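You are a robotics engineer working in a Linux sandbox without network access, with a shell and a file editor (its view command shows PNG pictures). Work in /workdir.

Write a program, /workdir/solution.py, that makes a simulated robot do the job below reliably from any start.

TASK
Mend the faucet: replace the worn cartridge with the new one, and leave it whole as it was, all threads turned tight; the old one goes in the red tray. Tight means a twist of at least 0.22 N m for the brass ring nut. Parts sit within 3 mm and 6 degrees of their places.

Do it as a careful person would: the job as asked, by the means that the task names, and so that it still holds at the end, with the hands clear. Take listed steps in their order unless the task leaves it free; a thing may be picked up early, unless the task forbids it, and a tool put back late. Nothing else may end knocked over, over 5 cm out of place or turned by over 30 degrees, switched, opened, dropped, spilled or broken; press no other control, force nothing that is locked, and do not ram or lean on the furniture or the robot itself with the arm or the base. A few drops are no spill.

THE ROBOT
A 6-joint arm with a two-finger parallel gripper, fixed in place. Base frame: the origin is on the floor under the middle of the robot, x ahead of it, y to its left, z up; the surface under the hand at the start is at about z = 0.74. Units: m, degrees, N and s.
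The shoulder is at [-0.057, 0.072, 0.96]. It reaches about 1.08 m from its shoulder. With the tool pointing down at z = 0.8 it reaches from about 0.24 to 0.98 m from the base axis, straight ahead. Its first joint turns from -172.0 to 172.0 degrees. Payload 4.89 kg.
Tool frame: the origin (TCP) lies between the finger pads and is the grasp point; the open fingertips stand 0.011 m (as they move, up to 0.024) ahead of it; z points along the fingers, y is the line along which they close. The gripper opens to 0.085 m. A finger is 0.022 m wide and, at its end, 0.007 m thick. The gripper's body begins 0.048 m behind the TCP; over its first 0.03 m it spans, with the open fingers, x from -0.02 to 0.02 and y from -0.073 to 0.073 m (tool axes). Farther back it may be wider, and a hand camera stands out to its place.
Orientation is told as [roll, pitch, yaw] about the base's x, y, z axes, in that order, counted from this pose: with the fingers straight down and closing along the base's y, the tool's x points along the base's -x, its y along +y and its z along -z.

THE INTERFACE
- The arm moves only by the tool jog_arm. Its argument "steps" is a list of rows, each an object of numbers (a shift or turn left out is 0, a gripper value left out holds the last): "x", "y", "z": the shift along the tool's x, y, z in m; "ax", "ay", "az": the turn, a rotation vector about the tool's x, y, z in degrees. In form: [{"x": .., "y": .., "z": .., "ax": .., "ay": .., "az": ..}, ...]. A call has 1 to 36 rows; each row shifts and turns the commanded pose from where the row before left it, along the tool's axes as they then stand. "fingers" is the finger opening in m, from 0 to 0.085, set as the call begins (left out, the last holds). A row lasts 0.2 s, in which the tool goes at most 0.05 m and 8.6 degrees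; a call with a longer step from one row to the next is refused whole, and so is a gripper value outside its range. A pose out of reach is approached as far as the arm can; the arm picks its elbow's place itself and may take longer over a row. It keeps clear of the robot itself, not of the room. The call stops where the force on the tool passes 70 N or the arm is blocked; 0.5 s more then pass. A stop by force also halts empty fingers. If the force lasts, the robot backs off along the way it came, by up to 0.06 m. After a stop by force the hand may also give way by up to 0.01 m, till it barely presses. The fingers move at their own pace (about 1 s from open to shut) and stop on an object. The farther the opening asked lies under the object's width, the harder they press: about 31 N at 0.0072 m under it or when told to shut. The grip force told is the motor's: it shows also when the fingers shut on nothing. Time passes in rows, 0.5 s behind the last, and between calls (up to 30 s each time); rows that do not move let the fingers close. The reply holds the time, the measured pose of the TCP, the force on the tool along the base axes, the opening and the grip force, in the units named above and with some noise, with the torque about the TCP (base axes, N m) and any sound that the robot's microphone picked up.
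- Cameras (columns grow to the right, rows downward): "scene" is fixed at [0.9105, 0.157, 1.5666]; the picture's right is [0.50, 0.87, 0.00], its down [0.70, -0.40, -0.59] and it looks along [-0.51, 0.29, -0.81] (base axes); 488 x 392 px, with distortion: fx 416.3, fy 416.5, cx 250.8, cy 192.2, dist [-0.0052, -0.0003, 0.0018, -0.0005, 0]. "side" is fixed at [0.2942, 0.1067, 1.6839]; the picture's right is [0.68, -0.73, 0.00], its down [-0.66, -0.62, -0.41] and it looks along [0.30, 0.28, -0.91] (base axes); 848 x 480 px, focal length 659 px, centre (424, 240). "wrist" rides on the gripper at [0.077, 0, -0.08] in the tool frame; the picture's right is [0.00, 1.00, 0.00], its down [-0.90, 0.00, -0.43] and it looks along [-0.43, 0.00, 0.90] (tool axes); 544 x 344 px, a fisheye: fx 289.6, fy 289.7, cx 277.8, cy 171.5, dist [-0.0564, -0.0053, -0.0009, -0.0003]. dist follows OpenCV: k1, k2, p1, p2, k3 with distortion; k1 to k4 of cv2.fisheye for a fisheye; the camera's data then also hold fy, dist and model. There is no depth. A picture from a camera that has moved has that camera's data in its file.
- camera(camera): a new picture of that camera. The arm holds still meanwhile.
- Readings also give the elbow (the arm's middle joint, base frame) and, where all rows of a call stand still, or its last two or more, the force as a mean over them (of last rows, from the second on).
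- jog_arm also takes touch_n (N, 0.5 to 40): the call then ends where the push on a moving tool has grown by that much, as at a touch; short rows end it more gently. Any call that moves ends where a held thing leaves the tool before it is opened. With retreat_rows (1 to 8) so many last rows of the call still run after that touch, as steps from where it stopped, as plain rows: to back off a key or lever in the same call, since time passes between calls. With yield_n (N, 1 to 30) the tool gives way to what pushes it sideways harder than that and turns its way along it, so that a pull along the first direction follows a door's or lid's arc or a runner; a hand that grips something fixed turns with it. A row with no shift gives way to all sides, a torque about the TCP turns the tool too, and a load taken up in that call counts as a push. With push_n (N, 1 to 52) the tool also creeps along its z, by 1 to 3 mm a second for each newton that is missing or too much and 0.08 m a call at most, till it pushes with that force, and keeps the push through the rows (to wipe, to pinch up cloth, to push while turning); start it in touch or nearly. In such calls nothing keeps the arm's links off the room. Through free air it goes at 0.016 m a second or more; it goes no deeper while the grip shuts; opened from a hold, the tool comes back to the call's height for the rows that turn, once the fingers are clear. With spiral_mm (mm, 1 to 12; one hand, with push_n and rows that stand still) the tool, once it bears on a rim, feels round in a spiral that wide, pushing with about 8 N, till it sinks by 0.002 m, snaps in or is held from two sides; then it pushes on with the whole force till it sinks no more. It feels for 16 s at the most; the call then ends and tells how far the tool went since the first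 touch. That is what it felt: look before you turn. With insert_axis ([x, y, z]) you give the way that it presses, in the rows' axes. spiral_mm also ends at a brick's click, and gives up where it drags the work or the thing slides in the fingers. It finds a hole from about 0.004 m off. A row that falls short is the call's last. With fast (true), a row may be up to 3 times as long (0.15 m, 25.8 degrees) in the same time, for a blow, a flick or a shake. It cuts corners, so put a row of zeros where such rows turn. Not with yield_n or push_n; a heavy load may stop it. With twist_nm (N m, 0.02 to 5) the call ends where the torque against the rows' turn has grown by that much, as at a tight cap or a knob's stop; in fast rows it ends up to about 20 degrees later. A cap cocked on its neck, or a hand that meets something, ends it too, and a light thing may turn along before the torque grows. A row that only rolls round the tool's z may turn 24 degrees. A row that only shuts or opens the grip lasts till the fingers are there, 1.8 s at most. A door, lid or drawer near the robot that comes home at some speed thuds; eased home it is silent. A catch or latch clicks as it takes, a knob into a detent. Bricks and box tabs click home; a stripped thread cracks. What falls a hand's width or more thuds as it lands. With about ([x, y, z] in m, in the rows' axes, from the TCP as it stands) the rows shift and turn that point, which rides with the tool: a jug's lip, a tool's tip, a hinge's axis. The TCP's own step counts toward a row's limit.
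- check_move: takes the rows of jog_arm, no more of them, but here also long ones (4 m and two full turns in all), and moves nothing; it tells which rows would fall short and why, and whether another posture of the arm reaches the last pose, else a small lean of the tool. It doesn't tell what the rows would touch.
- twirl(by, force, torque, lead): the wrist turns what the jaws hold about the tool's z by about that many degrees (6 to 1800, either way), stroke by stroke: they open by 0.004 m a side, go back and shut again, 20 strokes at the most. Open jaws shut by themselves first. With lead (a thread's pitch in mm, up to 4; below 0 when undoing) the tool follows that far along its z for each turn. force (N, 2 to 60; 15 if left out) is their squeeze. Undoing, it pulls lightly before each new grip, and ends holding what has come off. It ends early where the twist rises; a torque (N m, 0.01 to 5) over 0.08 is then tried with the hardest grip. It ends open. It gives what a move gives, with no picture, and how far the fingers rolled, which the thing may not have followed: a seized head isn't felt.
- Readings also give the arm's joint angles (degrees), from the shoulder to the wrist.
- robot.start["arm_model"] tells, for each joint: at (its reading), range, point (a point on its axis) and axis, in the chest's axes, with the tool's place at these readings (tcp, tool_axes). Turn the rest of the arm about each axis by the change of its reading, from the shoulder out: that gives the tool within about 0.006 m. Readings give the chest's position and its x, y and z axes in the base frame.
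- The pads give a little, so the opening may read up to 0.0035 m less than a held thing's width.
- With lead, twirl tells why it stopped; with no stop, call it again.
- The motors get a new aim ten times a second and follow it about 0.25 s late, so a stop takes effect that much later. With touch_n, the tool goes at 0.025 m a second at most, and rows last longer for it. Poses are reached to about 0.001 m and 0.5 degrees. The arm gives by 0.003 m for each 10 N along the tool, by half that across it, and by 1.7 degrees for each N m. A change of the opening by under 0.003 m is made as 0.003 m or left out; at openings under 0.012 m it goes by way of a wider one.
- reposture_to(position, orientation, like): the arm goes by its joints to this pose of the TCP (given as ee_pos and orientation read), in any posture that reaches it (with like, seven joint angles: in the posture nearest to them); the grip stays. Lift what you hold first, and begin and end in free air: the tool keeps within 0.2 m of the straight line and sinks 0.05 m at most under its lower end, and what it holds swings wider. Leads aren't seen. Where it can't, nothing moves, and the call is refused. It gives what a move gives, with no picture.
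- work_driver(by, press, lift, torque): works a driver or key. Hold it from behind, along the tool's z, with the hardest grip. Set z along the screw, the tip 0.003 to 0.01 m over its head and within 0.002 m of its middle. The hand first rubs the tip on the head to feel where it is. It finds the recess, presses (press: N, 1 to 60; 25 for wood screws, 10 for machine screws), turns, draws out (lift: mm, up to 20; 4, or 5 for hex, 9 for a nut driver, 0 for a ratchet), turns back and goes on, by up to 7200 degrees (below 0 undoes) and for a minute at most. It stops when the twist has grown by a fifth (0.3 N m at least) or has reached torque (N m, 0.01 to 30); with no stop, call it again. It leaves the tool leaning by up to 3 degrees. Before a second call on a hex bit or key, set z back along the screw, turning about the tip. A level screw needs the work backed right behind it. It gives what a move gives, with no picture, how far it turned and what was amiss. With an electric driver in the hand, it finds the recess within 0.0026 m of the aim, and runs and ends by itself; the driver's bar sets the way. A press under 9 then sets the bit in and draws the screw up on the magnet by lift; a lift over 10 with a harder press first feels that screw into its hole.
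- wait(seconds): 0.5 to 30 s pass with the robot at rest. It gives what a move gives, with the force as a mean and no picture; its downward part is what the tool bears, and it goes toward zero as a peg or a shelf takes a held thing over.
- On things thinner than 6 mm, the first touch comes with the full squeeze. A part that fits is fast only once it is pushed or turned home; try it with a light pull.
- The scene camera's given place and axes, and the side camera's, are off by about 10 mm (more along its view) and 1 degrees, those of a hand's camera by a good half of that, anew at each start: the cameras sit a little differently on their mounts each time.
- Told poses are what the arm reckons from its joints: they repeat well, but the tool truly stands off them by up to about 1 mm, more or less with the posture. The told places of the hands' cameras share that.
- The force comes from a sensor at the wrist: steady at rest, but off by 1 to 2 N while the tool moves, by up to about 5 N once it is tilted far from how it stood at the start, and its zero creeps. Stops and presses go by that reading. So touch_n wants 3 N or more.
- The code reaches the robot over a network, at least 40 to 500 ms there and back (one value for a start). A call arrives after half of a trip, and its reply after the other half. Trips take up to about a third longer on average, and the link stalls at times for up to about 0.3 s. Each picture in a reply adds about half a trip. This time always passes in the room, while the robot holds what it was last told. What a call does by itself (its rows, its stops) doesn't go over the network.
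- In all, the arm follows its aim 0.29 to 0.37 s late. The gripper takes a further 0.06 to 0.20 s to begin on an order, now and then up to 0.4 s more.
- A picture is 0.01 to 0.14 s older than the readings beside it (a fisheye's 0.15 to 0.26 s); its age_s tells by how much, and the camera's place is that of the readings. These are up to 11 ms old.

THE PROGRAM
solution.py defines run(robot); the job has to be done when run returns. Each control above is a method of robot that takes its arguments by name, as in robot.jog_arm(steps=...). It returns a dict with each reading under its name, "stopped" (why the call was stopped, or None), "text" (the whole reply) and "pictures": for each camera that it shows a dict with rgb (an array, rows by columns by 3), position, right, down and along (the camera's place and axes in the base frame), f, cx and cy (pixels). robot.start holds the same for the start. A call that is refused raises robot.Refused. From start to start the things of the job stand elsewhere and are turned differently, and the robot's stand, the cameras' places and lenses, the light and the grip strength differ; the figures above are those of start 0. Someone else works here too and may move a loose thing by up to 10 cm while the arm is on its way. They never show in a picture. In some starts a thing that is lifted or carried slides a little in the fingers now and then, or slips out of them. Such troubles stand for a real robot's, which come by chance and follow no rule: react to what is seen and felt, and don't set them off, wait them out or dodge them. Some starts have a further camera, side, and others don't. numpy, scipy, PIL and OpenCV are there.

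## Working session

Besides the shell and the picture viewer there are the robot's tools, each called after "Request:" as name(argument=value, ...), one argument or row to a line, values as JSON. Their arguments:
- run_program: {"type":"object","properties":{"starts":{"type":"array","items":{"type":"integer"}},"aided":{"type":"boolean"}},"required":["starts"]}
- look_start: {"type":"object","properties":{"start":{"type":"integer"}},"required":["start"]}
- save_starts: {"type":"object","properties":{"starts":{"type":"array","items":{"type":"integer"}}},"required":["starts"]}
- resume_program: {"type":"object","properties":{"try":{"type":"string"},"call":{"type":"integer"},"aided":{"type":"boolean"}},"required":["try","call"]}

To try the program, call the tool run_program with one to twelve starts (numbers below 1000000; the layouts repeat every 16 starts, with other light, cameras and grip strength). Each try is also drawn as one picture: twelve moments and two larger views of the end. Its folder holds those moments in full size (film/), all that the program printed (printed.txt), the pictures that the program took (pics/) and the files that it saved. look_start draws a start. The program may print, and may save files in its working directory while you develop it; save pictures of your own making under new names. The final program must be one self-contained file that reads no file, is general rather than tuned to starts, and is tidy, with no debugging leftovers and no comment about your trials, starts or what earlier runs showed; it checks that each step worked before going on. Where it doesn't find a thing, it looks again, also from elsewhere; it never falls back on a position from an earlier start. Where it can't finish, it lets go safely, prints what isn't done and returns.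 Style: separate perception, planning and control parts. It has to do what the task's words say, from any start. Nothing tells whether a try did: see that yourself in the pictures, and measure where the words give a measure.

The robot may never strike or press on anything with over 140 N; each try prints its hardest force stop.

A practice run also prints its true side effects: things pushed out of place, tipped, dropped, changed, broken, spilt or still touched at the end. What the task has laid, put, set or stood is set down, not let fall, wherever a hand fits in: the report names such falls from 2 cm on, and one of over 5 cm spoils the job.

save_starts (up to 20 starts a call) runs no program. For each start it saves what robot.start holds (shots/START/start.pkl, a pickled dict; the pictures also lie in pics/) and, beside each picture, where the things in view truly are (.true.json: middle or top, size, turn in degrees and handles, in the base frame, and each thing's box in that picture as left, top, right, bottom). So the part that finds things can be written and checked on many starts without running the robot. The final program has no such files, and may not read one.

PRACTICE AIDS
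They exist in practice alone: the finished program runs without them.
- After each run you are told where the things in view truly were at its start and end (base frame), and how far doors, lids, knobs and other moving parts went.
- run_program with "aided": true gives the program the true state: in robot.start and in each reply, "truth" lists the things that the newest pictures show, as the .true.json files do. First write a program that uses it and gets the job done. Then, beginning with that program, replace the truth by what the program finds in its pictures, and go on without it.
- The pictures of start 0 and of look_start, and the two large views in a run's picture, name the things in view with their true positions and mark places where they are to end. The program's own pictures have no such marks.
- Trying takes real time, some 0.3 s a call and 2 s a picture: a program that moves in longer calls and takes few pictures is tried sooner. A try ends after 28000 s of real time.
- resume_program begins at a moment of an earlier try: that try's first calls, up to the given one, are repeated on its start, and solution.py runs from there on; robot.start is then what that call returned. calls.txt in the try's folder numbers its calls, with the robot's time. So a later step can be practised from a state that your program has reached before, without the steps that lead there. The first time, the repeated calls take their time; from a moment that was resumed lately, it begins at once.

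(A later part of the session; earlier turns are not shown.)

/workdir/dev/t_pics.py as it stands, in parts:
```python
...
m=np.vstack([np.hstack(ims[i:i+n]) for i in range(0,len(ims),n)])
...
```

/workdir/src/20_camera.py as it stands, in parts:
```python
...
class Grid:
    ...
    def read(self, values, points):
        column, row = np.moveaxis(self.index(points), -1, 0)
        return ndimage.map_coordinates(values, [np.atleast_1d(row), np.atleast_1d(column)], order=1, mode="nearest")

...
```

```bash
cd /workdir; ./mk.sh final; cat src/00_head.py src/70_job.py
```

```text
1765 solution.py
"""Replaces the cartridge of a single-lever faucet.

Perception calibrates the hand camera on the table's grain and finds every part by
fitting its outline to the pictures.  Planning chooses resting places, grips and routes.
Control moves the arm and feels each part home.  Job runs the steps and checks each one.
Units are m, degrees and N, in the robot's base frame unless said otherwise.
"""
import copy
import itertools
from dataclasses import dataclass, field, replace
from functools import cached_property

import cv2
import numpy as np
from scipy import ndimage
from scipy.optimize import least_squares
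from scipy.spatial import cKDTree
from scipy.spatial.transform import Rotation

UP = np.array([0.0, 0.0, 1.0])
TABLE_GUESS = 0.74


class Trouble(Exception):
    """A step could not be done."""


class Mishap(Exception):
    """A part slipped or was not where it was seen; the step can be begun again."""


def turn(axis, degrees):
    return Rotation.from_euler(axis, degrees, degrees=True).as_matrix()


def heading(degrees):
    return np.array([np.cos(np.radians(degrees)), np.sin(np.radians(degrees)), 0.0])


def bearing(vector):
    return np.degrees(np.arctan2(vector[1], vector[0]))


def wrap(degrees, period=360.0):
    return (degrees + period / 2) % period - period / 2


def at_height(point, z):
    return np.array([point[0], point[1], z], float)


def unit(vectors):
    return vectors / np.maximum(np.linalg.norm(vectors, axis=-1, keepdims=True), 1e-12)


def apart(a, b):
    """Distance between two points as seen from above."""
    return float(np.hypot(a[0] - b[0], a[1] - b[1]))


# ---------------------------------------------------------------- the job

TRIES = 14
TIGHT = 0.4
AROUND = np.array([135, 45, -45, -135])
# Views of the table around the faucet: offset of the aim in x and y, distance, yaw and pitch.
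SURVEY = ((-0.08, -0.08, 0.30, 0, 20), (0.0, -0.05, 0.36, 0, 0), (-0.05, -0.05, 0.33, 45, 0), (-0.02, -0.03, 0.33, 90, -10),
          (0.0, -0.05, 0.33, 135, 0), (0.0, -0.05, 0.33, 180, 0), (-0.05, -0.08, 0.30, 180, 20), (-0.05, -0.08, 0.30, 90, 20))
# Ever wider searches for a lost part: radius, height of the hand, and its yaws.
SEARCH = ((0.14, 0.22, (0, 90)), (0.14, 0.2, (180, -45)), (0.35, 0.3, (45, 135)), (0.35, 0.3, (0, 90, 180)))


class Job:
    def __init__(self, robot):
        self.robot, self.arm = robot, Arm(robot)
        self.lever, self.dome, self.nut, self.worn, self.new = self.parts = faucet_parts()
        self.mount, self.scene = np.zeros(6), None
        self.held = self.grasp = None
        self.failed_grips, self.phantoms = [], []       # since a part was last taken; phantoms are poses that proved wrong

    @property
    def load(self):
        """The points of the held part in the tool's frame."""
        return self.grasp.place(self.held.shape.points) if self.held else None

    # ---- looking

    def look(self):
        view = View(self.robot.camera(camera="wrist")["pictures"]["wrist"], self.mount)
        hand = self.arm.hand
        view.hide_hand(hand, self.arm.gap)
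        if self.held:
            view.hide(hand.position + self.load @ hand.axes.T)
        view.faucet = self.scene and self.scene.faucet
        return view

    def look_from_above(self, point, yaws, height=0.125):
        views = []
        for yaw in yaws:
            self.hover(viewpoint(point, yaw, height, self.scene.table))
            views.append(self.look())
        return views

    def spot_faucet(self):
        """Rough poses of the faucet, seen from the height at which the hand starts."""
        z = self.arm.hand.position[2]
        cameras = [name for name in self.robot.start["pictures"] if name != "wrist"]
        places = likely_places([View(self.robot.camera(camera=name)["pictures"][name]) for name in cameras])
        places += [at_height(BASE + 0.7 * heading(angle), TABLE_GUESS) for angle in (50, 30, 70, 10, -10)]
        for place in places:
            views = []
            for yaw in (60, 120):
                self.arm.move(aimed_at(place, 0.42, yaw).at(z))
                views.append(self.look())
            faucet = find_faucet(views, place, 0.22)
            if faucet.score > WELL_SEEN:
                yield faucet

    def survey(self):
        """Finds the faucet, calibrates the camera and maps the table."""
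        for rough in self.spot_faucet():
            views = []
            for x, y, distance, yaw, pitch in SURVEY:
                self.arm.move(aimed_at(at_height(rough.position + (x, y, 0), TABLE_GUESS + 0.02), distance, yaw, pitch))
                views.append(self.look())
            self.arm.move(Hand(self.arm.hand.position, 90).at(self.robot.start["ee_pos"][2]))
            mount, z, agreeing = calibrate(views, rough.position)
            faucet = fit_faucet(find_faucet(views[1::2], at_height(rough.position, z), 0.05), views)
            if agreeing > 100 and faucet.score > 1.25 * WELL_SEEN:
                self.mount = mount
                self.map_table(views, faucet)
                self.refine(views)
                return
        raise Trouble("the faucet was not found")

    def map_table(self, views, faucet):
        """Finds the tray, the new cartridge and the free table."""
        table = Table(views, faucet)
        tray = find_tray(views[::2], table) or find_tray(views[1::2], table)
        if not tray:
            raise Trouble("the red tray was not found")
        self.scene = Scene(table, faucet, tray, self.parts)
        for view in views:
            view.faucet = faucet
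        blue = [spot for view in views for spot in colour_blobs(view, "blue", 0.0005, table.grid, table.z + 0.02)]
        table.map_out(np.vstack([self.scene.things(), *blue]))
        self.new.pose = find_part(self.new, self.scene, views[1::2], faucet.position, 0.35)
        if not self.new.pose:
            self.new.pose = Pose(faucet.position - (0.15, 0, 0))
            self.locate(self.new)
        table.map_out(self.scene.things())

    def refine(self, views):
        """Calibrates again with close views added, which tell a shift of the camera from a turn."""
        scene, middle = self.scene, self.new.middle
        close = self.look_from_above(middle, easy_yaw(middle) + AROUND)
        self.mount, z, _ = calibrate(views + close, scene.faucet.position)
        faucet = fit_faucet(replace(scene.faucet, position=at_height(scene.faucet.position, z)), views)
        scene.table.z = faucet.position[2]
        self.scene = Scene(scene.table, faucet, scene.tray, self.parts)

    def inspect(self, part, doubted=()):
        """Looks closely at where the part should be; returns the pose that fits best there, or None."""
        middle, keyed = part.middle, part is self.new and not part.seated
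        yaws = easy_yaw(middle) + (AROUND if keyed else AROUND[1:3])
        views = self.look_from_above(middle, yaws[::-1] if self.arm.hand.yaw < easy_yaw(middle) else yaws)
        if part.seated:
            return fit_seated(part, views)
        pose = find_part(part, self.scene, views, middle, 0.03, doubted)
        if not pose or pose.score < CLEARLY_SEEN or apart(pose.place(part.shape.middle), middle) > 0.02:
            pose = best(filter(None, (pose, find_part(part, self.scene, views, middle, 0.1, doubted))))
        if pose and part.shape is CARTRIDGE and pose.tilt < ASKEW:
            return replace(turn_cartridge(pose, views, keyed), score=pose.score)
        return pose

    def confirm(self, part):
        """Whether a close look shows the part where it should be."""
        pose = self.inspect(part)
        return bool(pose and pose.score > WELL_SEEN)

    def search(self, part, last, stage, doubted):
        """Looks over the table from higher up; returns the likeliest pose of the part, or None."""
        radius, height, yaws = stage
        middle = last if radius < 0.3 else self.scene.faucet.position - (0.05, 0.05, 0)
        return find_part(part, self.scene, self.look_from_above(middle, yaws, height), middle, radius, doubted)

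    def locate(self, part):
        """Finds the part: where it was last, else around there, else anywhere on the table."""
        last, yaw, sightings = part.middle, part.pose.yaw, []
        for stage in (None, *SEARCH):
            if stage:
                part.seated = False
                part.pose = self.search(part, last, stage, self.phantoms + sightings) or part.pose
            pose = self.inspect(part, self.phantoms + sightings)
            if pose:
                sightings.append(pose)
                expected = np.linalg.norm(pose.place(part.shape.middle) - last) < 0.008
                if pose.score > (WELL_SEEN if expected else CLEARLY_SEEN):
                    break
        if not sightings or best(sightings).score < FAINTLY_SEEN:
            raise Trouble(f"the {part.name} was not found")
        pose = best(sightings)
        part.pose = pose.spun(yaw - pose.yaw) if part.round else pose       # a round part does not show its yaw
        part.astray &= part.pose.score < CLEARLY_SEEN

    # ---- handling

    def travel(self, goal):
        """Up, across and down to the goal, clear of everything known."""
        arm = self.arm
        for stop in route(arm.hand, goal, travel_boxes(arm.gap, self.load), self.scene, self.scene.obstacles(without=self.held)):
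            hand = arm.hand
            turning = abs(stop.yaw - hand.yaw) + abs(stop.pitch - hand.pitch)
            there = np.linalg.norm(stop.position - hand.position) <= 0.003 and turning <= 2
            if not there and not arm.move(stop, 0.025 if self.held else 0.04):
                self.scene.clutter.append(np.array(tiles(arm.hand.position + 0.06 * UP, 0.1, 0.02)))
                raise Mishap("the hand was stopped on its way")

    def hover(self, goal):
        """Travels to the lowest safe height above the goal."""
        z = safe_height(goal, goal, travel_boxes(self.arm.gap, self.load), self.scene, self.scene.obstacles(without=self.held))
        self.travel(goal.at(max(z, goal.position[2])))

    def reach(self, part, grip):
        """Brings the open fingers round the part, after a last look at it."""
        self.hover(grip.entry or grip.hand)
        now = fit_outline(part.shape, part.pose, [self.look()], RESTING, reaches=(4, 3, 2))
        if now.score < 0.7 * WELL_SEEN or apart(now.place(part.shape.middle), part.middle) > 0.003:
            raise Mishap(f"the {part.name} has moved")
        self.arm.open(grip.gap)
        for stop in filter(None, (grip.entry, grip.hand)):
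            if self.arm.lower(stop, 0.005) and np.linalg.norm(self.arm.hand.position - stop.position) > 0.002:
                raise Mishap(f"something is in the way of the {part.name}")
        self.arm.align(grip.hand)

    def take(self, part, final_yaw=None):
        """Grips the part and draws it clear of where it is; tells whether it is held upright from above."""
        self.locate(part)
        neighbours = [other for other in self.parts if other is not part and not (part.seated or other.seated)
                      and apart(other.middle, part.middle) < 0.08]
        for other in neighbours:
            self.locate(other)
        grip = choose_grip(part, self.scene, final_yaw, self.failed_grips)
        for other in () if grip.clear else sorted(neighbours, key=lambda other: apart(other.middle, part.middle)):
            aside = choose_grip(other, self.scene, None, self.failed_grips)
            if aside.clear and not self.scene.in_tray(other.middle):
                self.pick(other, aside)
                self.park()
                raise Mishap(f"the {other.name} was in the way of the {part.name}")
        self.pick(part, grip)
        return part.pose.tilt <= ASKEW and not grip.hand.pitch

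    def pick(self, part, grip):
        """Takes the part with this grip."""
        arm = self.arm
        self.failed_grips.append(grip)
        self.reach(part, grip)
        grasp = arm.hand.grasp_of(part.pose)
        if part is self.nut and part.seated:
            self.unscrew()
        part.seated = False
        try:
            arm.close(grip.width)
        except Mishap:
            self.phantoms.append(part.pose)
            raise
        sideways = [arm.hand.raised(0.003), grip.entry.raised(0.003)] if grip.entry else []
        if not all(arm.move(stop, 0.003, touch_n=25) for stop in (*sideways, (grip.entry or arm.hand).raised(0.015))):
            self.phantoms.append(part.pose)
            raise Mishap(f"the {part.name} is stuck")
        self.held, self.grasp, self.failed_grips, self.phantoms, part.astray = part, grasp, [], [], False

    def unscrew(self):
        """Undoes the nut until a light pull lifts it."""
        arm, grip = self.arm, self.scene.seat(self.nut).place(self.nut.hold * UP)
        for degrees in (900, 250, 250, 250, 500, 500, 1000):
            arm.twirl(-degrees, torque=1.0)
            if arm.told("come off"):
                return
            arm.move(Hand(grip, arm.hand.yaw), 0.004)
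            arm.close(self.nut.width)
            if arm.move(arm.hand.raised(0.005), 0.001, touch_n=6):
                return
        raise Trouble("the nut does not come off")

    def let_go(self, rise=0.04):
        """Opens the fingers a little, draws the hand up, and opens them wide."""
        self.held = None
        if self.arm.width or self.arm.holding:
            self.arm.open(self.arm.gap + 0.02)
        self.arm.move(self.arm.hand.raised(rise), 0.02)
        self.arm.open(OPEN)

    def set_down(self, goal):
        """Lowers the held part until it rests, with the hand at about `goal`, and lets it go; tells whether it could."""
        if all(self.arm.lower(goal.raised(0.014), 0.005) for _ in range(2)):
            return False
        self.arm.lower(goal.raised(-0.005))
        self.held.pose = goal.carries(self.grasp)
        self.let_go()
        return True

    def park(self):
        """Puts the held part on a free piece of the table, tipping it towards upright if it had fallen."""
        part = self.held
        for _ in range(TRIES):
            goal = parking_place(part, self.grasp, self.arm.gap, self.arm.hand.yaw, self.scene)
            self.hover(goal)
            spot = at_height(goal.position, self.scene.table.z)
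            footprint = (goal.carries(self.grasp).place(part.shape.points) - spot) * (1.3, 1.3, 0) + spot
            if is_bare(self.look(), footprint) and self.set_down(goal):
                part.tipped_at = (*part.tipped_at, spot) if part.pose.tilt > FALLEN else ()
                return
            self.scene.clutter.append(spot + CARTRIDGE.points[::2])
        raise Trouble(f"there is no room to put the {part.name} down")

    def take_upright(self, part, final_yaw=None):
        """Takes the part and tells whether it is held upright; if not, it is set down nearer to upright."""
        if not self.take(part, final_yaw):
            self.park()
        return self.held is part

    def put_in_tray(self):
        for rise in np.linspace(0.1, 0.2, TRIES):
            expected = self.scene.tray.position
            spot = expected - 0.012 * heading(bearing(expected - BASE)) + (TRAY_FLOOR + self.held.hold) * UP
            goal = Hand(spot, self.arm.hand.yaw if reachable(Hand(spot, self.arm.hand.yaw), self.scene.table) else easy_yaw(spot))
            self.hover(drawn_in(goal.raised(rise)))
            tray = find_tray([self.look()], self.scene.table)
            self.scene.tray = tray or self.scene.tray
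            if tray and apart(tray.position, expected) < 0.008:
                self.hover(goal)
                if self.set_down(goal):
                    return
        raise Trouble("the red tray was not found")

    def recover(self):
        """After a mishap: empties the hand and draws it up, so that the next try begins with a look."""
        arm = self.arm
        arm.width = None
        if self.held:
            arm.jog([STILL] * 5)
            if arm.holding:
                arm.lower(arm.hand.at(self.scene.table.z))
            under = at_height(arm.hand.position, self.scene.floor(arm.hand.position))
            self.held.pose, self.held.astray = Pose(under, turn("z", arm.hand.carries(self.grasp).yaw)), True
        self.let_go()

    def persist(self, attempt, *arguments):
        """Repeats an attempt until it tells that its aim is reached."""
        why = "it did not work"
        for _ in range(TRIES):
            try:
                if attempt(*arguments):
                    return
            except Mishap as mishap:
                why = str(mishap)
                self.recover()
        raise Trouble(why)

    # ---- the steps

    def take_off(self, part):
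        if not part.seated:
            self.locate(part)
        if apart(part.middle, self.scene.faucet.position) < 0.08:
            self.take(part)
            self.park()
            self.locate(part)
        return apart(part.middle, self.scene.faucet.position) >= 0.08

    def find_axis(self):
        """The bare brass nut shows the faucet's axis more exactly than the chrome did."""
        middle = self.scene.faucet.position
        views = self.look_from_above(middle, easy_yaw(middle) + AROUND)
        nut = fit_outline(NUT, Pose(middle + (self.nut.seat - 0.004) * UP), views, (2, 2, 2, 0.1, 0.1, 1))
        if nut.score > WELL_SEEN:
            self.scene.faucet.position = at_height(nut.position, middle[2])
            self.nut.pose, self.worn.pose = Pose(nut.position), self.scene.seat(self.worn)
        return nut.score > WELL_SEEN

    def discard(self, part):
        if not self.take_upright(part):
            return False
        self.put_in_tray()
        self.locate(part)
        return self.scene.in_tray(part.middle)

    def put_on(self, part):
        arm, seat = self.arm, self.scene.seat(part)
        if not self.take_upright(part, seat.yaw):
            return False
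        yaw = easy_yaw(seat.position) if part is self.nut else arm.hand.yaw + seat.yaw - arm.hand.carries(self.grasp).yaw
        goal = Hand(seat.position + part.hold * UP, wound(yaw, seat.position))
        self.travel(goal.raised(part.rim + MARGIN))
        if not arm.feel_home(goal, part.rim, part.slack, (0, 0) if part.round else (0, 5, -5, 10, -10)):
            self.park()
            return False
        arm.push(8)
        self.let_go()
        part.pose, part.seated = seat, True
        part.seated = self.confirm(part)
        return part.seated

    def tighten(self):
        arm, seat = self.arm, self.scene.seat(self.nut)
        grip = Hand(seat.position + self.nut.hold * UP, easy_yaw(seat.position))
        self.hover(grip)
        arm.open(self.nut.width + 0.02)
        for _ in range(4):
            arm.lower(replace(grip, yaw=arm.hand.yaw), 0.004)
            arm.twirl(1500, torque=TIGHT)
            if arm.reading["stopped"]:
                break
        arm.close(self.nut.width)
        tight = arm.resists_twist(0.3)
        self.let_go()
        return tight

    def press_lever(self):
        """Presses the lever onto the stem with the shut fingertips, then tries it with a light pull."""
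        arm, seat = self.arm, self.scene.seat(self.lever)
        grip = Hand(seat.position + self.lever.hold * UP, wound(seat.yaw, seat.position))
        self.hover(grip)
        arm.jog([STILL], fingers=0.0)
        arm.lower(grip.raised(fingertip(0.0) - 0.004))
        for force in (30, 38, 46):
            if "snap" in arm.push(force):
                break
        arm.move(grip.raised(0.04), 0.01)
        arm.open(self.lever.width + 0.02)
        arm.lower(grip, 0.004)
        arm.jog([STILL] * 4)
        unloaded = arm.lift
        arm.close(self.lever.width)
        fast = arm.resists_pull(unloaded, 2.5)
        self.let_go()
        self.lever.pose = seat
        return fast and self.confirm(self.lever)

    def steps(self):
        return [("find the parts", self.survey),
                ("take the lever off", lambda: self.persist(self.take_off, self.lever)),
                ("take the dome off", lambda: self.persist(self.take_off, self.dome)),
                ("find the faucet's axis", lambda: self.persist(self.find_axis)),
                ("unscrew the nut", lambda: self.persist(self.take_off, self.nut)),
                ("put the worn cartridge in the tray", lambda: self.persist(self.discard, self.worn)),
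                ("put the new cartridge in", lambda: self.persist(self.put_on, self.new)),
                ("put the nut on", lambda: self.persist(self.put_on, self.nut)),
                ("tighten the nut", lambda: self.persist(self.tighten)),
                ("put the dome on", lambda: self.persist(self.put_on, self.dome)),
                ("put the lever on", lambda: self.persist(self.put_on, self.lever)),
                ("press the lever home", lambda: self.persist(self.press_lever))]

    def withdraw(self):
        """Puts down whatever is still held and takes the hand clear."""
        try:
            if self.held:
                self.park()
        except (Trouble, Mishap):
            pass
        self.recover()
        hand = self.arm.hand
        self.arm.move(Hand(hand.position, hand.yaw).at(self.robot.start["ee_pos"][2]))


def run(robot):
    job = Job(robot)
    steps = job.steps()
    for done, (name, step) in enumerate(steps):
        try:
            step()
        except (Trouble, Mishap, robot.Refused) as trouble:
            print(f"Could not {name}: {trouble}. Not done: {', '.join(left for left, _ in steps[done:])}.")
            break
    else:
        print("The faucet is mended, and the worn cartridge is in the red tray.")
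    job.withdraw()
```

```bash
cd /workdir; cp solution.py dev/solution_033.py; rm -rf dev/src_033; cp -r src dev/src_033
```

```text
(no output)
```

Request:
run_program(
  starts=[71,72,73,74,78],
)

```text
start 71: the program ran to its end; ended at 1048 s after 420 calls; force stops 0; side effects: none; picture: runs/033_start71/film.png
truly, at the start (base frame, m): new cartridge middle [0.441, 0.679, 0.779], turned -67.0 degrees; chrome dome cover middle [0.587, 0.68, 0.841], turned 0.0 degrees; chrome lever middle [0.617, 0.68, 0.879], turned 0.0 degrees; red tray top [0.759, 0.55, 0.744], turned -10.0 degrees
truly, at the end (base frame, m): new cartridge middle [0.588, 0.679, 0.838], turned 0.0 degrees; chrome dome cover middle [0.587, 0.68, 0.841], turned -1.0 degrees; chrome lever middle [0.617, 0.68, 0.879], turned 0.0 degrees; worn cartridge middle [0.75, 0.542, 0.783], turned 0.0 degrees; red tray top [0.759, 0.55, 0.744], turned -10.0 degrees; faucet leaflet middle [0.575, 0.917, 0.873], turned -1.0 degrees
The faucet is mended, and the worn cartridge is in the red tray.

start 72: the program ran to its end; ended at 1043 s after 376 calls; force stops 0; side effects: none; picture: runs/033_start72/film.png
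truly, at the start (base frame, m): new cartridge middle [0.518, 0.468, 0.779], turned -21.0 degrees; chrome dome cover middle [0.537, 0.63, 0.841], turned 0.0 degrees; chrome lever middle [0.567, 0.63, 0.879], turned 0.0 degrees; red tray top [0.687, 0.484, 0.744], turned 4.0 degrees
truly, at the end (base frame, m): new cartridge middle [0.537, 0.629, 0.838], turned 0.0 degrees; chrome dome cover middle [0.537, 0.631, 0.841], turned -1.0 degrees; chrome lever middle [0.567, 0.629, 0.879], turned -2.0 degrees; worn cartridge middle [0.678, 0.476, 0.783], turned 0.0 degrees; red tray top [0.687, 0.484, 0.744], turned 4.0 degrees; faucet leaflet middle [0.539, 0.876, 0.873], turned 18.0 degrees; red tray middle [0.687, 0.484, 0.754], turned 4.0 degrees
The faucet is mended, and the worn cartridge is in the red tray.

start 73: the program ran to its end; ended at 933 s after 381 calls; force stops 0; side effects: none; picture: runs/033_start73/film.png
truly, at the start (base frame, m): new cartridge middle [0.471, 0.52, 0.779], turned -98.0 degrees; chrome dome cover middle [0.637, 0.53, 0.841], turned 0.0 degrees; chrome lever middle [0.667, 0.53, 0.879], turned 0.0 degrees; red tray top [0.831, 0.491, 0.744], turned -10.0 degrees
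truly, at the end (base frame, m): new cartridge middle [0.637, 0.529, 0.838], turned -1.0 degrees; chrome dome cover middle [0.637, 0.53, 0.841], turned 2.0 degrees; chrome lever middle [0.667, 0.53, 0.879], turned 0.0 degrees; worn cartridge middle [0.821, 0.483, 0.783], turned 0.0 degrees; red tray top [0.831, 0.491, 0.744], turned -10.0 degrees; faucet leaflet middle [0.609, 0.729, 0.873], turned -3.0 degrees; red tray middle [0.831, 0.491, 0.754], turned -10.0 degrees
The faucet is mended, and the worn cartridge is in the red tray.

start 74: the program ran to its end; ended at 811 s after 320 calls; force stops 0; side effects: none; picture: runs/033_start74/film.png
truly, at the start (base frame, m): new cartridge middle [0.355, 0.429, 0.779], turned 20.0 degrees; chrome dome cover middle [0.487, 0.53, 0.841], turned 0.0 degrees; chrome lever middle [0.517, 0.53, 0.879], turned 0.0 degrees; red tray top [0.671, 0.43, 0.744], turned 14.0 degrees; green tube middle [0.102, 0.435, 0.744]; green tube plug middle [0.142, 0.547, 0.748], turned 0.0 degrees; green tube plug middle [0.062, 0.547, 0.748], turned 0.0 degrees; red tube middle [-0.031, 0.435, 0.744]; red tube plug middle [0.009, 0.547, 0.748], turned 0.0 degrees
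truly, at the end (base frame, m): new cartridge middle [0.487, 0.529, 0.838], turned 0.0 degrees; chrome dome cover middle [0.487, 0.53, 0.841], turned 1.0 degrees; chrome lever middle [0.517, 0.53, 0.879], turned 0.0 degrees; worn cartridge middle [0.66, 0.421, 0.783], turned 0.0 degrees; red tray top [0.671, 0.43, 0.744], turned 14.0 degrees; faucet leaflet middle [0.431, 0.756, 0.873], turned -16.0 degrees; red tray middle [0.671, 0.43, 0.754], turned 14.0 degrees
The faucet is mended, and the worn cartridge is in the red tray.

start 78: the program ran to its end; ended at 897 s after 320 calls; force stops 0; side effects: none; picture: runs/033_start78/film.png
truly, at the start (base frame, m): new cartridge middle [0.369, 0.465, 0.779], turned -93.0 degrees; chrome dome cover middle [0.587, 0.58, 0.841], turned 0.0 degrees; chrome lever middle [0.617, 0.58, 0.879], turned 0.0 degrees; red tray top [0.776, 0.435, 0.744], turned 0.0 degrees; green tube plug middle [0.162, 0.597, 0.748], turned 0.0 degrees; green tube plug middle [0.242, 0.597, 0.748], turned 0.0 degrees; green tube middle [0.202, 0.484, 0.744]; red tube plug middle [0.109, 0.597, 0.748], turned 0.0 degrees; red tube middle [0.069, 0.485, 0.744]; red tube plug middle [0.029, 0.597, 0.748], turned 0.0 degrees
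truly, at the end (base frame, m): new cartridge middle [0.587, 0.579, 0.838], turned 0.0 degrees; chrome dome cover middle [0.587, 0.58, 0.841], turned 0.0 degrees; chrome lever middle [0.617, 0.58, 0.879], turned 0.0 degrees; worn cartridge middle [0.766, 0.428, 0.783], turned 0.0 degrees; red tray top [0.776, 0.435, 0.744], turned 0.0 degrees; faucet leaflet middle [0.597, 0.799, 0.873], turned 13.0 degrees; red tray middle [0.776, 0.435, 0.754], turned 0.0 degrees
The faucet is mended, and the worn cartridge is in the red tray.
```

```bash
cd /workdir; for s in 71 72 73 74 78; do echo "== $s"; awk '{printf "%s", ($4=="camera"?"C":($4=="twirl"?"T":"."))}' runs/033_start$s/calls.txt | python -c "
import sys,re
s=sys.stdin.read()
print(s.count('C'), re.sub(r'\.{4,}',lambda m:'(%d)'%len(m.group()),s))"; done; head -5 runs/033_start71/calls.txt; cat dev/t_pics.py; ls runs/033_start71 runs/033_start71/film
```

```text
== 71
91 CC.C.C.C.C.C.C.C.C.C.C...C.C.C.C..C.C.C(7)C(6)C.C..C.C.C(11)C.CC.C.C(10)C(7)C.C..C.C.C.C.C.C.C(5)T...T(8)C(7)C.C..C.C.C(10)C(8)C.C...C.C.C.C.C.C.C.C.C.C.C(19)C.C..C.C.C(19)C.C...T.T(8)C.C.C(18)C.C..C.C.C(10)C(7)C.C..C(12)C(8)C.C..C(9)C(8)C.C.C(22)C.C(17)C.C...
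== 72
75 CC.C.C.C.C.C.C.C.C.C.C..C.C.C.C..C.C.C(12)C.C.C.C.C(7)C(7)C.C..C.C.C.C.C.C.C(5)T...T(8)C(7)C.C..C.C.C(10)C(8)C.C.C.C.C.C.C.C.C(50)C(6)C.C.C.C.C(18)C.C..C.C.C(22)C.C...T.T(8)C.C.C(19)C.C..C.C.C(18)C.C(18)C.C...
== 73
79 CC.C.C.C.C.C.C.C.C.C.C...C.C.C.C..C.C.C(10)C(7)C.C..C.C.C(12)C.CC.C.C(10)C(7)C.C..C.C.C.C.C.C.C(5)T...T(12)C.C..C.C.C(8)C(8)C.C...C.C.C.C.C(19)C.C..C.C.C(12)C..C.C(8)C(7)C.C.C(22)C.C...T.T(8)C.C.C(22)C.C..C.C.C(21)C.C(20)C.C...
== 74
68 CC.C.C.C.C.C.C.C.C.C.C..C.C.C.C..C.C.C(10)C(7)C.C..C.C.C(10)C(7)C.C..C.C.C.C.C.C.C(4)T...T...T(5)C(7)C.C..C.C.C(7)C(8)C.C.C.C.C.C.C(21)C.C..C.C.C(22)C.C...T.T(8)C.C.C(22)C.C..C.C.C(18)C.C(19)C.C...
== 78
68 CC.C.C.C.C.C.C.C.C.C.C..C.C.C.C..C.C.C(10)C(7)C.C..C.C.C(7)C(7)C.C..C.C.C.C.C.C.C..T...T...T(5)C(7)C.C..C.C.C(7)C(7)C.C.C.C.C.C.C(21)C.C..C.C.C(22)C.C...T.T(8)C.C.C(22)C.C..C.C.C(24)C.C(19)C.C...
1 0.1 s camera
2 0.2 s camera
3 3.1 s jog_arm
4 3.2 s camera
5 5.8 s jog_arm
"""montage of a run's wrist pictures: python t_pics.py RUN first last"""
import sys,glob,cv2,numpy as np,os
run,a,b=sys.argv[1],int(sys.argv[2]),int(sys.argv[3])
fs=[f for f in sorted(glob.glob(f'/workdir/runs/{run}/pics/*_wrist.png')) if a<=int(os.path.basename(f)[:3])<=b]
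ims=[]
for f in fs:
    im=cv2.imread(f); cv2.putText(im,os.path.basename(f)[:3],(5,25),0,0.9,(0,255,255),2); ims.append(im)
n=int(sys.argv[4]) if len(sys.argv)>4 else 3
while len(ims)%n: ims.append(np.zeros_like(ims[0]))
m=np.vstack([np.hstack(ims[i:i+n]) for i in range(0,len(ims),n)])
s=min(1,1632/m.shape[1]); cv2.imwrite('/workdir/tmp/m.png',cv2.resize(m,None,fx=s,fy=s,interpolation=cv2.INTER_AREA))
runs/033_start71:
calls.txt
film
film.png
pics
printed.txt
solution.py

runs/033_start71/film:
00_0s.png
01_33s.png
02_87s.png
03_127s.png
04_178s.png
05_226s.png
06_268s.png
07_419s.png
08_522s.png
09_692s.png
10_853s.png
11_1048s.png
```

View /workdir/runs/033_start71/film.png

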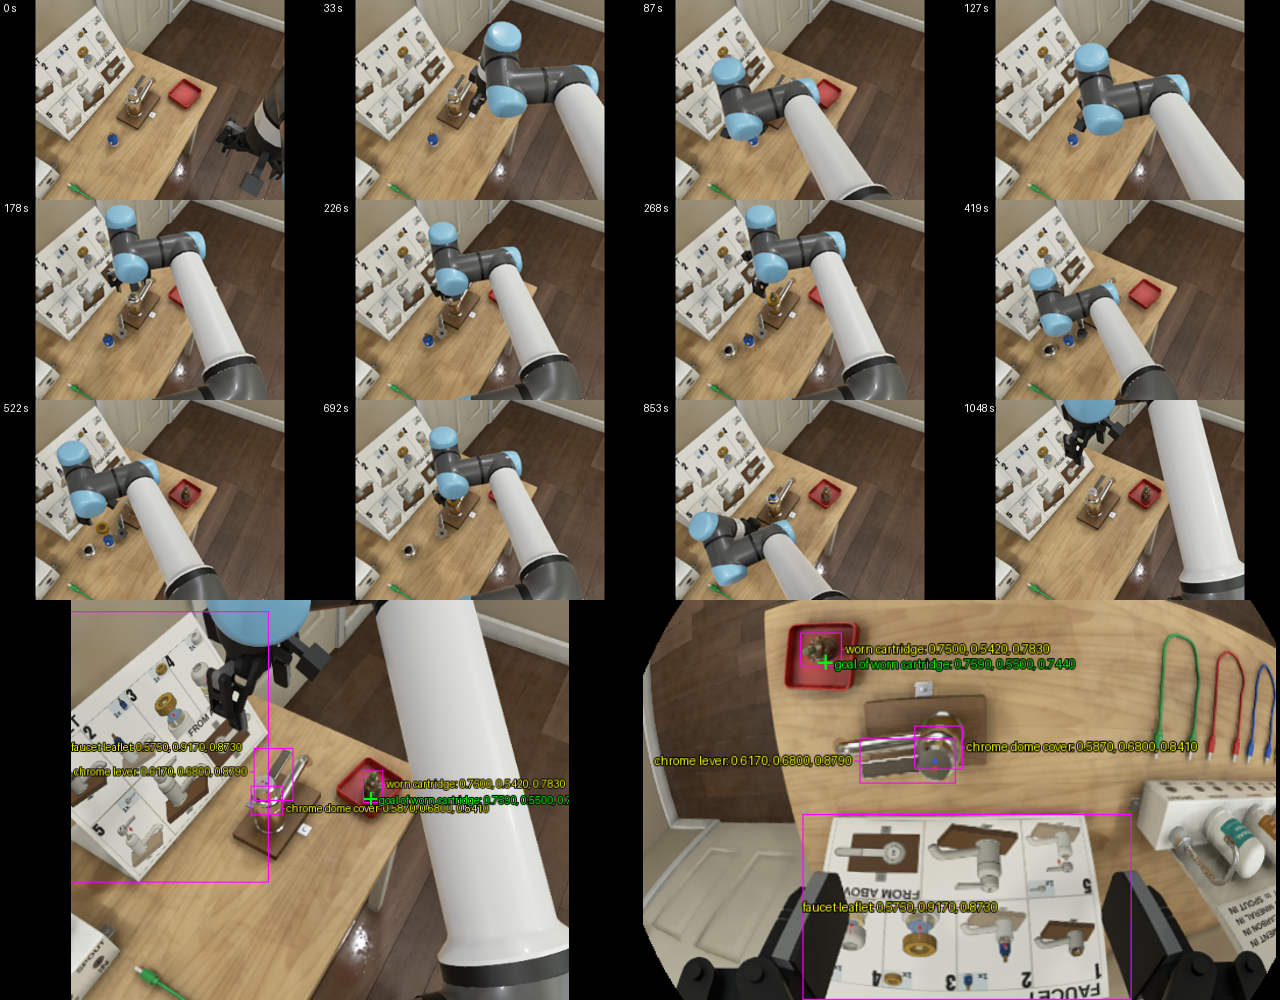

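```bash
cd /workdir; cat src/60_arm.py; for s in 71 73; do echo == $s; sed -n 52,100p runs/033_start$s/calls.txt | awk '{printf "%s:%s:%s ", $1,$2,substr($4,1,1)}'; echo; done; echo == 72;  sed -n 36,70p runs/033_start72/calls.txt | awk '{printf "%s:%s:%s ", $1,$2,substr($4,1,1)}'; ls runs/033_start71/pics | head -50 | tr '\n' ' '
```

```text
# ---------------------------------------------------------------- control

STILL = {"x": 0.0}
GIVE = 0.0003


class Arm:
    """Moves the hand, and notices when it loses what it holds."""

    def __init__(self, robot):
        self.robot, self.reading = robot, robot.start
        self.width = None       # of the part that the fingers have closed on

    @property
    def hand(self):
        roll, pitch, yaw = self.reading["orientation"]
        winding = self.reading["joint angles"][0] - self.reading["joint angles"][-1]
        return Hand(np.array(self.reading["ee_pos"], float), winding + wrap(yaw - winding), pitch, roll)

    @property
    def gap(self):
        return self.reading["finger_gap"]

    @property
    def lift(self):
        """The upward force on the tool."""
        return self.reading.get("mean force", self.reading["ft_force"])[2]

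    @property
    def holding(self):
        return self.gap > 0.004 and self.reading["grip_force"] > 10

    def told(self, words):
        return words in self.reading["text"]

    def jog(self, rows, **options):
        """Runs the rows; tells whether they ran to their end."""
        self.reading = self.robot.jog_arm(steps=rows, **options)
        if self.width and (self.told("left the tool") or not self.holding or self.gap < 0.7 * self.width):
            raise Mishap("a part slipped out of the fingers")
        return not self.reading["stopped"]

    def move(self, goal, pace=0.04, **options):
        """Goes straight to the goal by `pace` a row; tells whether it got there."""
        start, goal = self.hand, drawn_in(goal)
        turning = abs(goal.yaw - start.yaw) + abs(goal.pitch - start.pitch) + abs(goal.roll - start.roll)
        count = int(max(np.linalg.norm(goal.position - start.position) / pace, turning / 8)) + 1
        way, rows = [start.towards(goal, k / count) for k in range(count + 1)], []
        for a, b in zip(way, way[1:]):
            step = np.append((b.position - a.position) @ a.axes, Rotation.from_matrix(a.axes.T @ b.axes).as_rotvec(degrees=True))
            rows.append(dict(zip(("x", "y", "z", "ax", "ay", "az"), step.tolist())))
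        rows.append(STILL)
        return all(self.jog(rows[k:k + 36], **options) for k in range(0, len(rows), 36))

    def align(self, goal):
        """Takes out what is left of the error after a move."""
        for _ in range(3):
            if apart(self.hand.position, goal.position) > 0.0003 or abs(self.hand.yaw - goal.yaw) > 0.7:
                self.move(goal)

    def lower(self, goal, pace=0.002):
        """Goes down to the goal or to the first touch; tells whether it touched."""
        return not self.move(goal, pace, touch_n=4)

    def open(self, gap):
        self.width = None
        self.jog([STILL], fingers=min(gap, OPEN))

    def close(self, width):
        self.jog([STILL, STILL], fingers=0.0)
        if not self.holding or abs(self.gap - width) > 0.004:
            raise Mishap("the fingers did not close on the part")
        self.width = width

    def push(self, force, **options):
        """Presses along the tool, then eases off."""
        self.jog([STILL] * 4, push_n=force, **options)
        report = self.reading["text"]
        self.jog([{"z": -GIVE * max(self.lift - 1, 0)}, STILL])
        return report

    def feel_home(self, seat, rim, slack, yaws):
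        """Lowers the held part into its seat, trying these small turns; tells whether it went in."""
        for yaw in yaws:
            aim = replace(seat, yaw=seat.yaw + yaw)
            above = aim.raised(rim + 0.011)
            self.move(above, 0.01)
            self.align(above)
            self.lower(aim.raised(-0.003))
            for _ in range(2):
                before = self.hand.position[2]
                if before - seat.position[2] > 0.0025:
                    self.push(10, spiral_mm=4)
                if before - self.hand.position[2] < 0.002:
                    break
                self.lower(self.hand.at(seat.position[2] - 0.003))
            if self.hand.position[2] - seat.position[2] < slack:
                return True
            self.move(self.hand.at(above.position[2]), 0.005)
        return False

    def twirl(self, degrees, **options):
        """Turns a nut on its thread."""
        self.width = None
        self.reading = self.robot.twirl(by=degrees, lead=float(np.copysign(1.5, degrees)), force=25, **options)

    def resists_twist(self, torque):
        """Whether the gripped nut bears this twist without turning on."""
        start = self.hand
        stopped = not self.jog([{"az": 0.4}] * 30, twist_nm=torque)
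        firm = stopped and start.yaw - self.hand.yaw < 8
        self.open(self.gap + 0.02)
        return firm

    def resists_pull(self, unloaded, force):
        """Whether the gripped part stays put under a light pull."""
        start, firm = self.hand, False
        for _ in range(10):
            self.jog([{"z": -0.0004}, STILL, STILL, STILL])
            firm = unloaded - self.lift > force
            if firm or self.told("pop"):
                break
        self.lower(self.hand.at(start.position[2]))
        return firm
== 71
52:137.3:j 53:138.4:j 54:138.5:c 55:141.9:j 56:141.9:c 57:168.3:j 58:169.9:j 59:170.0:c 60:173.6:j 61:173.6:c 62:176.3:j 63:176.4:c 64:177.6:j 65:181.3:j 66:182.4:j 67:183.5:j 68:185.8:j 69:187.9:j 70:190.7:j 71:192.4:j 72:193.9:j 73:196.0:j 74:198.2:j 75:198.3:c 76:201.8:j 77:201.9:c 78:204.8:c 79:208.5:j 80:208.5:c 81:214.0:j 82:214.1:c 83:215.2:j 84:218.9:j 85:220.0:j 86:221.1:j 87:222.2:j 88:223.9:j 89:226.0:j 90:228.7:j 91:231.6:j 92:233.1:j 93:233.1:c 94:237.5:j 95:240.2:j 96:241.4:j 97:242.9:j 98:244.2:j 99:245.6:j 100:247.4:j 
== 73
52:135.6:j 53:136.8:j 54:138.3:j 55:140.0:j 56:141.2:j 57:142.5:j 58:142.6:c 59:145.9:j 60:145.9:c 61:149.8:j 62:151.5:j 63:151.5:c 64:155.0:j 65:155.1:c 66:157.7:j 67:157.8:c 68:159.1:j 69:162.8:j 70:163.8:j 71:164.9:j 72:166.0:j 73:167.6:j 74:169.7:j 75:172.3:j 76:173.9:j 77:175.4:j 78:177.5:j 79:179.7:j 80:179.8:c 81:183.2:j 82:183.2:c 83:186.0:c 84:189.5:j 85:189.6:c 86:195.3:j 87:195.4:c 88:196.7:j 89:200.4:j 90:201.5:j 91:202.5:j 92:203.6:j 93:205.9:j 94:208.0:j 95:210.5:j 96:213.4:j 97:214.8:j 98:214.9:c 99:219.2:j 100:221.8:j 
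== 72
36:111.9:c 37:115.4:j 38:115.5:c 39:117.2:j 40:120.2:j 41:121.3:j 42:122.5:j 43:123.6:j 44:125.6:j 45:127.7:j 46:129.7:j 47:131.4:j 48:133.0:j 49:135.1:j 50:136.5:j 51:136.6:c 52:140.3:j 53:140.4:c 54:171.6:j 55:171.7:c 56:175.3:j 57:175.4:c 58:178.2:j 59:178.3:c 60:179.8:j 61:183.6:j 62:185.3:j 63:187.5:j 64:190.0:j 65:192.2:j 66:193.7:j 67:193.8:c 68:198.3:j 69:201.0:j 70:202.3:j 000_scene.json 000_scene.png 000_side.json 000_side.png 000_wrist.json 000_wrist.png 001_scene.json 001_scene.png 002_side.json 002_side.png 004_wrist.json 004_wrist.png 007_wrist.json 007_wrist.png 010_wrist.json 010_wrist.png 012_wrist.json 012_wrist.png 014_wrist.json 014_wrist.png 017_wrist.json 017_wrist.png 019_wrist.json 019_wrist.png 021_wrist.json 021_wrist.png 024_wrist.json 024_wrist.png 026_wrist.json 026_wrist.png 032_wrist.json 032_wrist.png 034_wrist.json 034_wrist.png 037_wrist.json 037_wrist.png 039_wrist.json 039_wrist.png 043_wrist.json 043_wrist.png 046_wrist.json 046_wrist.png 048_wrist.json 048_wrist.png 058_wrist.json 058_wrist.png 066_wrist.json 066_wrist.png 069_wrist.json 069_wrist.png 
```

```bash
cd /workdir; ls runs/033_start71/pics/*_wrist.png | sed 's/.*\///;s/_.*//' | tr '\n' ' '; echo; ls runs/033_start73/pics/*_wrist.png | sed 's/.*\///;s/_.*//' | tr '\n' ' '; echo;  ls runs/033_start72/pics/*_wrist.png | sed 's/.*\///;s/_.*//' | tr '\n' ' '; echo; cat dev/tail.py; cat runs/033_start71/pics/058_wrist.json
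```

```text
000 004 007 010 012 014 017 019 021 024 026 032 034 037 039 043 046 048 058 066 069 073 075 077 092 094 095 097 100 112 121 123 127 129 131 134 136 138 140 162 171 173 176 178 181 192 202 204 208 210 213 215 217 219 221 223 225 228 230 251 253 256 258 260 281 284 301 303 305 325 327 330 332 334 346 354 356 359 373 382 384 388 398 407 409 412 435 437 456 458 
000 004 007 010 012 014 017 019 021 024 026 032 034 037 039 043 046 048 061 071 073 077 079 081 097 099 100 103 105 118 127 129 133 135 137 139 142 144 146 172 175 178 180 183 192 202 204 208 210 213 215 217 239 241 244 246 248 262 265 268 277 285 288 290 314 316 332 335 337 361 363 366 368 370 393 395 417 419 
000 004 007 010 012 014 017 019 021 024 026 031 033 036 038 042 045 047 063 065 068 070 072 082 091 093 097 099 101 103 106 108 110 132 141 143 146 148 151 162 172 174 176 179 181 183 185 187 189 246 253 255 257 260 262 282 284 287 289 291 315 317 333 335 338 358 360 363 365 368 388 390 409 411 


# ======== development wrapper (not part of the final program)
import pickle, time, traceback, functools
np.set_printoptions(precision=4, suppress=True, linewidth=200)
_run = run
_LOG = []; _S = dict(depth=0, truth={}, job=None, last=None)
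_N = {"lever": "chrome lever", "dome": "chrome dome cover", "nut": "brass ring nut", "worn cartridge": "worn cartridge", "new cartridge": "new cartridge"}
def _p(*a): print(f"{_S['last']['t']:5.0f}", '  ' * _S['depth'], *a)
def _truth(part, pose):
    if not pose: return ''
    part = replace(part, pose=pose)
    t = _S['truth'].get(_N[part.name])
    if not t: return ''
    c = np.array(t['centre'], float); y = t.get('yaw', 0)
    if part.name == 'lever': c -= 0.03 * heading(y)
    if 'cartr' in part.name: c -= 0.001 * heading(y - 90)
    c[2] = t['foot_top_z'][0]
    if t.get('tilt', 0) > 5: return f"TOPPLED true centre {t['centre']} yaw {y} tilt {t['tilt']} z {t['foot_top_z']} mine {part.pose.place((part.shape.low + part.shape.high) / 2)}"
    return f"ERR {np.round((part.pose.position - c) * 1000, 1)} yaw {wrap(part.pose.yaw - y):.1f} truetilt {t.get('tilt')}"
def _fmt(x):
    if isinstance(x, Pose): return f"Pose({x.position} yaw {x.yaw:.1f} tilt {x.tilt:.1f} sc {x.score:.2f})"
    if isinstance(x, Hand): return f"Hand({x.position} yaw {x.yaw:.1f} p {x.pitch:.0f})"
    if isinstance(x, Part): return x.name
    if isinstance(x, Grip): return f"{_fmt(x.hand)} gap {x.gap:.3f} {'entry ' + _fmt(x.entry) if x.entry else ''}"
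    if isinstance(x, list) and (not x or isinstance(x[0], (Grip, Pose))): return f'[{len(x)}]'
    if isinstance(x, (list, tuple)) and x and isinstance(x[0], View): return f"{len(x)} views"
    if isinstance(x, tuple): return '(' + ', '.join(map(_fmt, x)) + ')'
    if isinstance(x, (Scene, Job, Arm, Table, Shape, View)): return ''
    if isinstance(x, np.ndarray) and x.size > 6: return 'arr'
    if isinstance(x, float): return f"{x:.4g}"
    if callable(x): return getattr(x, '__name__', 'f')
    return str(x)[:60].replace('\n', ' ')
def _wrap(f, enter=False):
    @functools.wraps(f)
    def g(*a, **k):
        args = ' '.join(s for s in map(_fmt, a) if s)
        if enter: _p('>', f.__name__, args, f"[call {_S['calls']}]"); _S['depth'] += 1
        t = time.process_time()
        try: r = f(*a, **k)
        except Exception as e:
            if enter: _S['depth'] -= 1
            _p('!', f.__name__, type(e).__name__, e)
            if enter: _S.setdefault('mishaps', []).append(f"{_S['last']['t']:.0f} {e}")
            raise
        if enter: _S['depth'] -= 1
        extra = ''
        if f.__name__ in ('inspect',): extra = _truth(a[1], r)
        if f.__name__ in ('find_axis', 'survey'): extra = _fmt(a[0].scene.faucet) + _fmt(a[0].new.pose) + str(a[0].mount)
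        if f.__name__ in ('lower', 'push', 'align'): extra = f"at {a[0].hand.position} F {a[0].lift}"; r_ = r
        if f.__name__ == 'lower' and not r: return r
        _p('<' if enter else '-', f.__name__, '' if enter else args, '=>', _fmt(r) if f.__name__ != 'push' else '', extra, f"cpu {time.process_time() - t:.0f}" if time.process_time() - t > 3 and not enter else '')
        return r
    return g
for _n in ('find_faucet', 'find_tray', 'find_part', 'calibrate', 'choose_grip', 'parking_place', 'turn_cartridge', 'is_bare'):
    if _n in globals(): globals()[_n] = _wrap(globals()[_n])
for _n in ('inspect', 'reach', 'set_down', 'recover', 'unscrew'):
    if hasattr(Job, _n): setattr(Job, _n, _wrap(getattr(Job, _n)))
for _n in ('survey', 'take_off', 'find_axis', 'discard', 'put_on', 'tighten', 'press_lever', 'stand_up', 'final_look'):
    if hasattr(Job, _n): setattr(Job, _n, _wrap(getattr(Job, _n), True))
for _n in ('lower', 'push', 'feel_home', 'resists_twist', 'resists_pull'):
    setattr(Arm, _n, _wrap(getattr(Arm, _n)))
class _Robot:
    def __init__(s, r): s.r = r; s.start = r.start; s.Refused = r.Refused; _S['last'] = r.start; _S['calls'] = 0
    def __getattr__(s, name):
        def call(**k):
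            _S['calls'] += 1
            d = getattr(s.r, name)(**k)
            if name == 'camera':
                for t in d.get('truth') or []:
                    o = _S['truth'].get(t['name']); j = _S['job']
                    c = lambda t: np.array(t.get('centre') or t.get('top'))
                    if o and 'tube' not in t['name'] and apart(c(o), c(t)) > 0.004 and not (j and j.held and _N[j.held.name] == t['name']):
                        _p('TRUE moved', t['name'], c(o), '->', c(t), 'yaw', t.get('yaw'), 'tilt', t.get('tilt'))
                    _S['truth'][t['name']] = t
                _LOG.append((f"{_S['calls']}", dict(_S['last'], **d)))
                return d
            _S['last'] = d
            ex = [l for l in d['text'].split('\n') if not l.startswith(('t:', 'ee_pos', 'orientation', 'ft_', 'finger_gap', 'grip_force', 'joint angles', 'elbow', 'chest', 'joints allow', 'mean force', 'stops so far'))]
            ex = [l.replace('; the commanded pose is now the measured one', '') for l in ex]
            if ex and not (len(ex) == 1 and 'touch' in ex[0] and 'stopped' in ex[0]): _p('    *', name, ' | '.join(ex)[:250], 'z', d['ee_pos'][2], 'gap', d['finger_gap'], 'Tz', d['ft_torque'][2])
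            return d
        return call
_init = Job.__init__
def _i(self, robot): _init(self, robot); _S['job'] = self
Job.__init__ = _i
def run(robot):
    try: _run(_Robot(robot))
    except Exception: traceback.print_exc(); print(traceback.format_exc())
    j = _S['job']; print(' ' * 2600 + '.', 'mishaps', _S.get('mishaps', []))
    try: pickle.dump(dict(log=_LOG, mount=j.mount, faucet=j.scene and (j.scene.faucet.position, j.scene.faucet.yaw)), open('log.pkl', 'wb'))
    except Exception as e: print('no log', e)
{"position": [0.4111, 0.5793, 0.9417], "right": [-0.0063, 1.0, 0.0005], "down": [0.9033, 0.0055, 0.429], "along": [0.4289, 0.0032, -0.9033], "f": 289.6, "cx": 277.8, "cy": 171.5, "fy": 289.7, "dist": [-0.0564, -0.0053, -0.0009, -0.0003], "model": "fisheye", "age_s": 0.211}
```

```bash
cd /workdir; python dev/t_pics.py 033_start71 73 112 3
```

```text
(no output)
```

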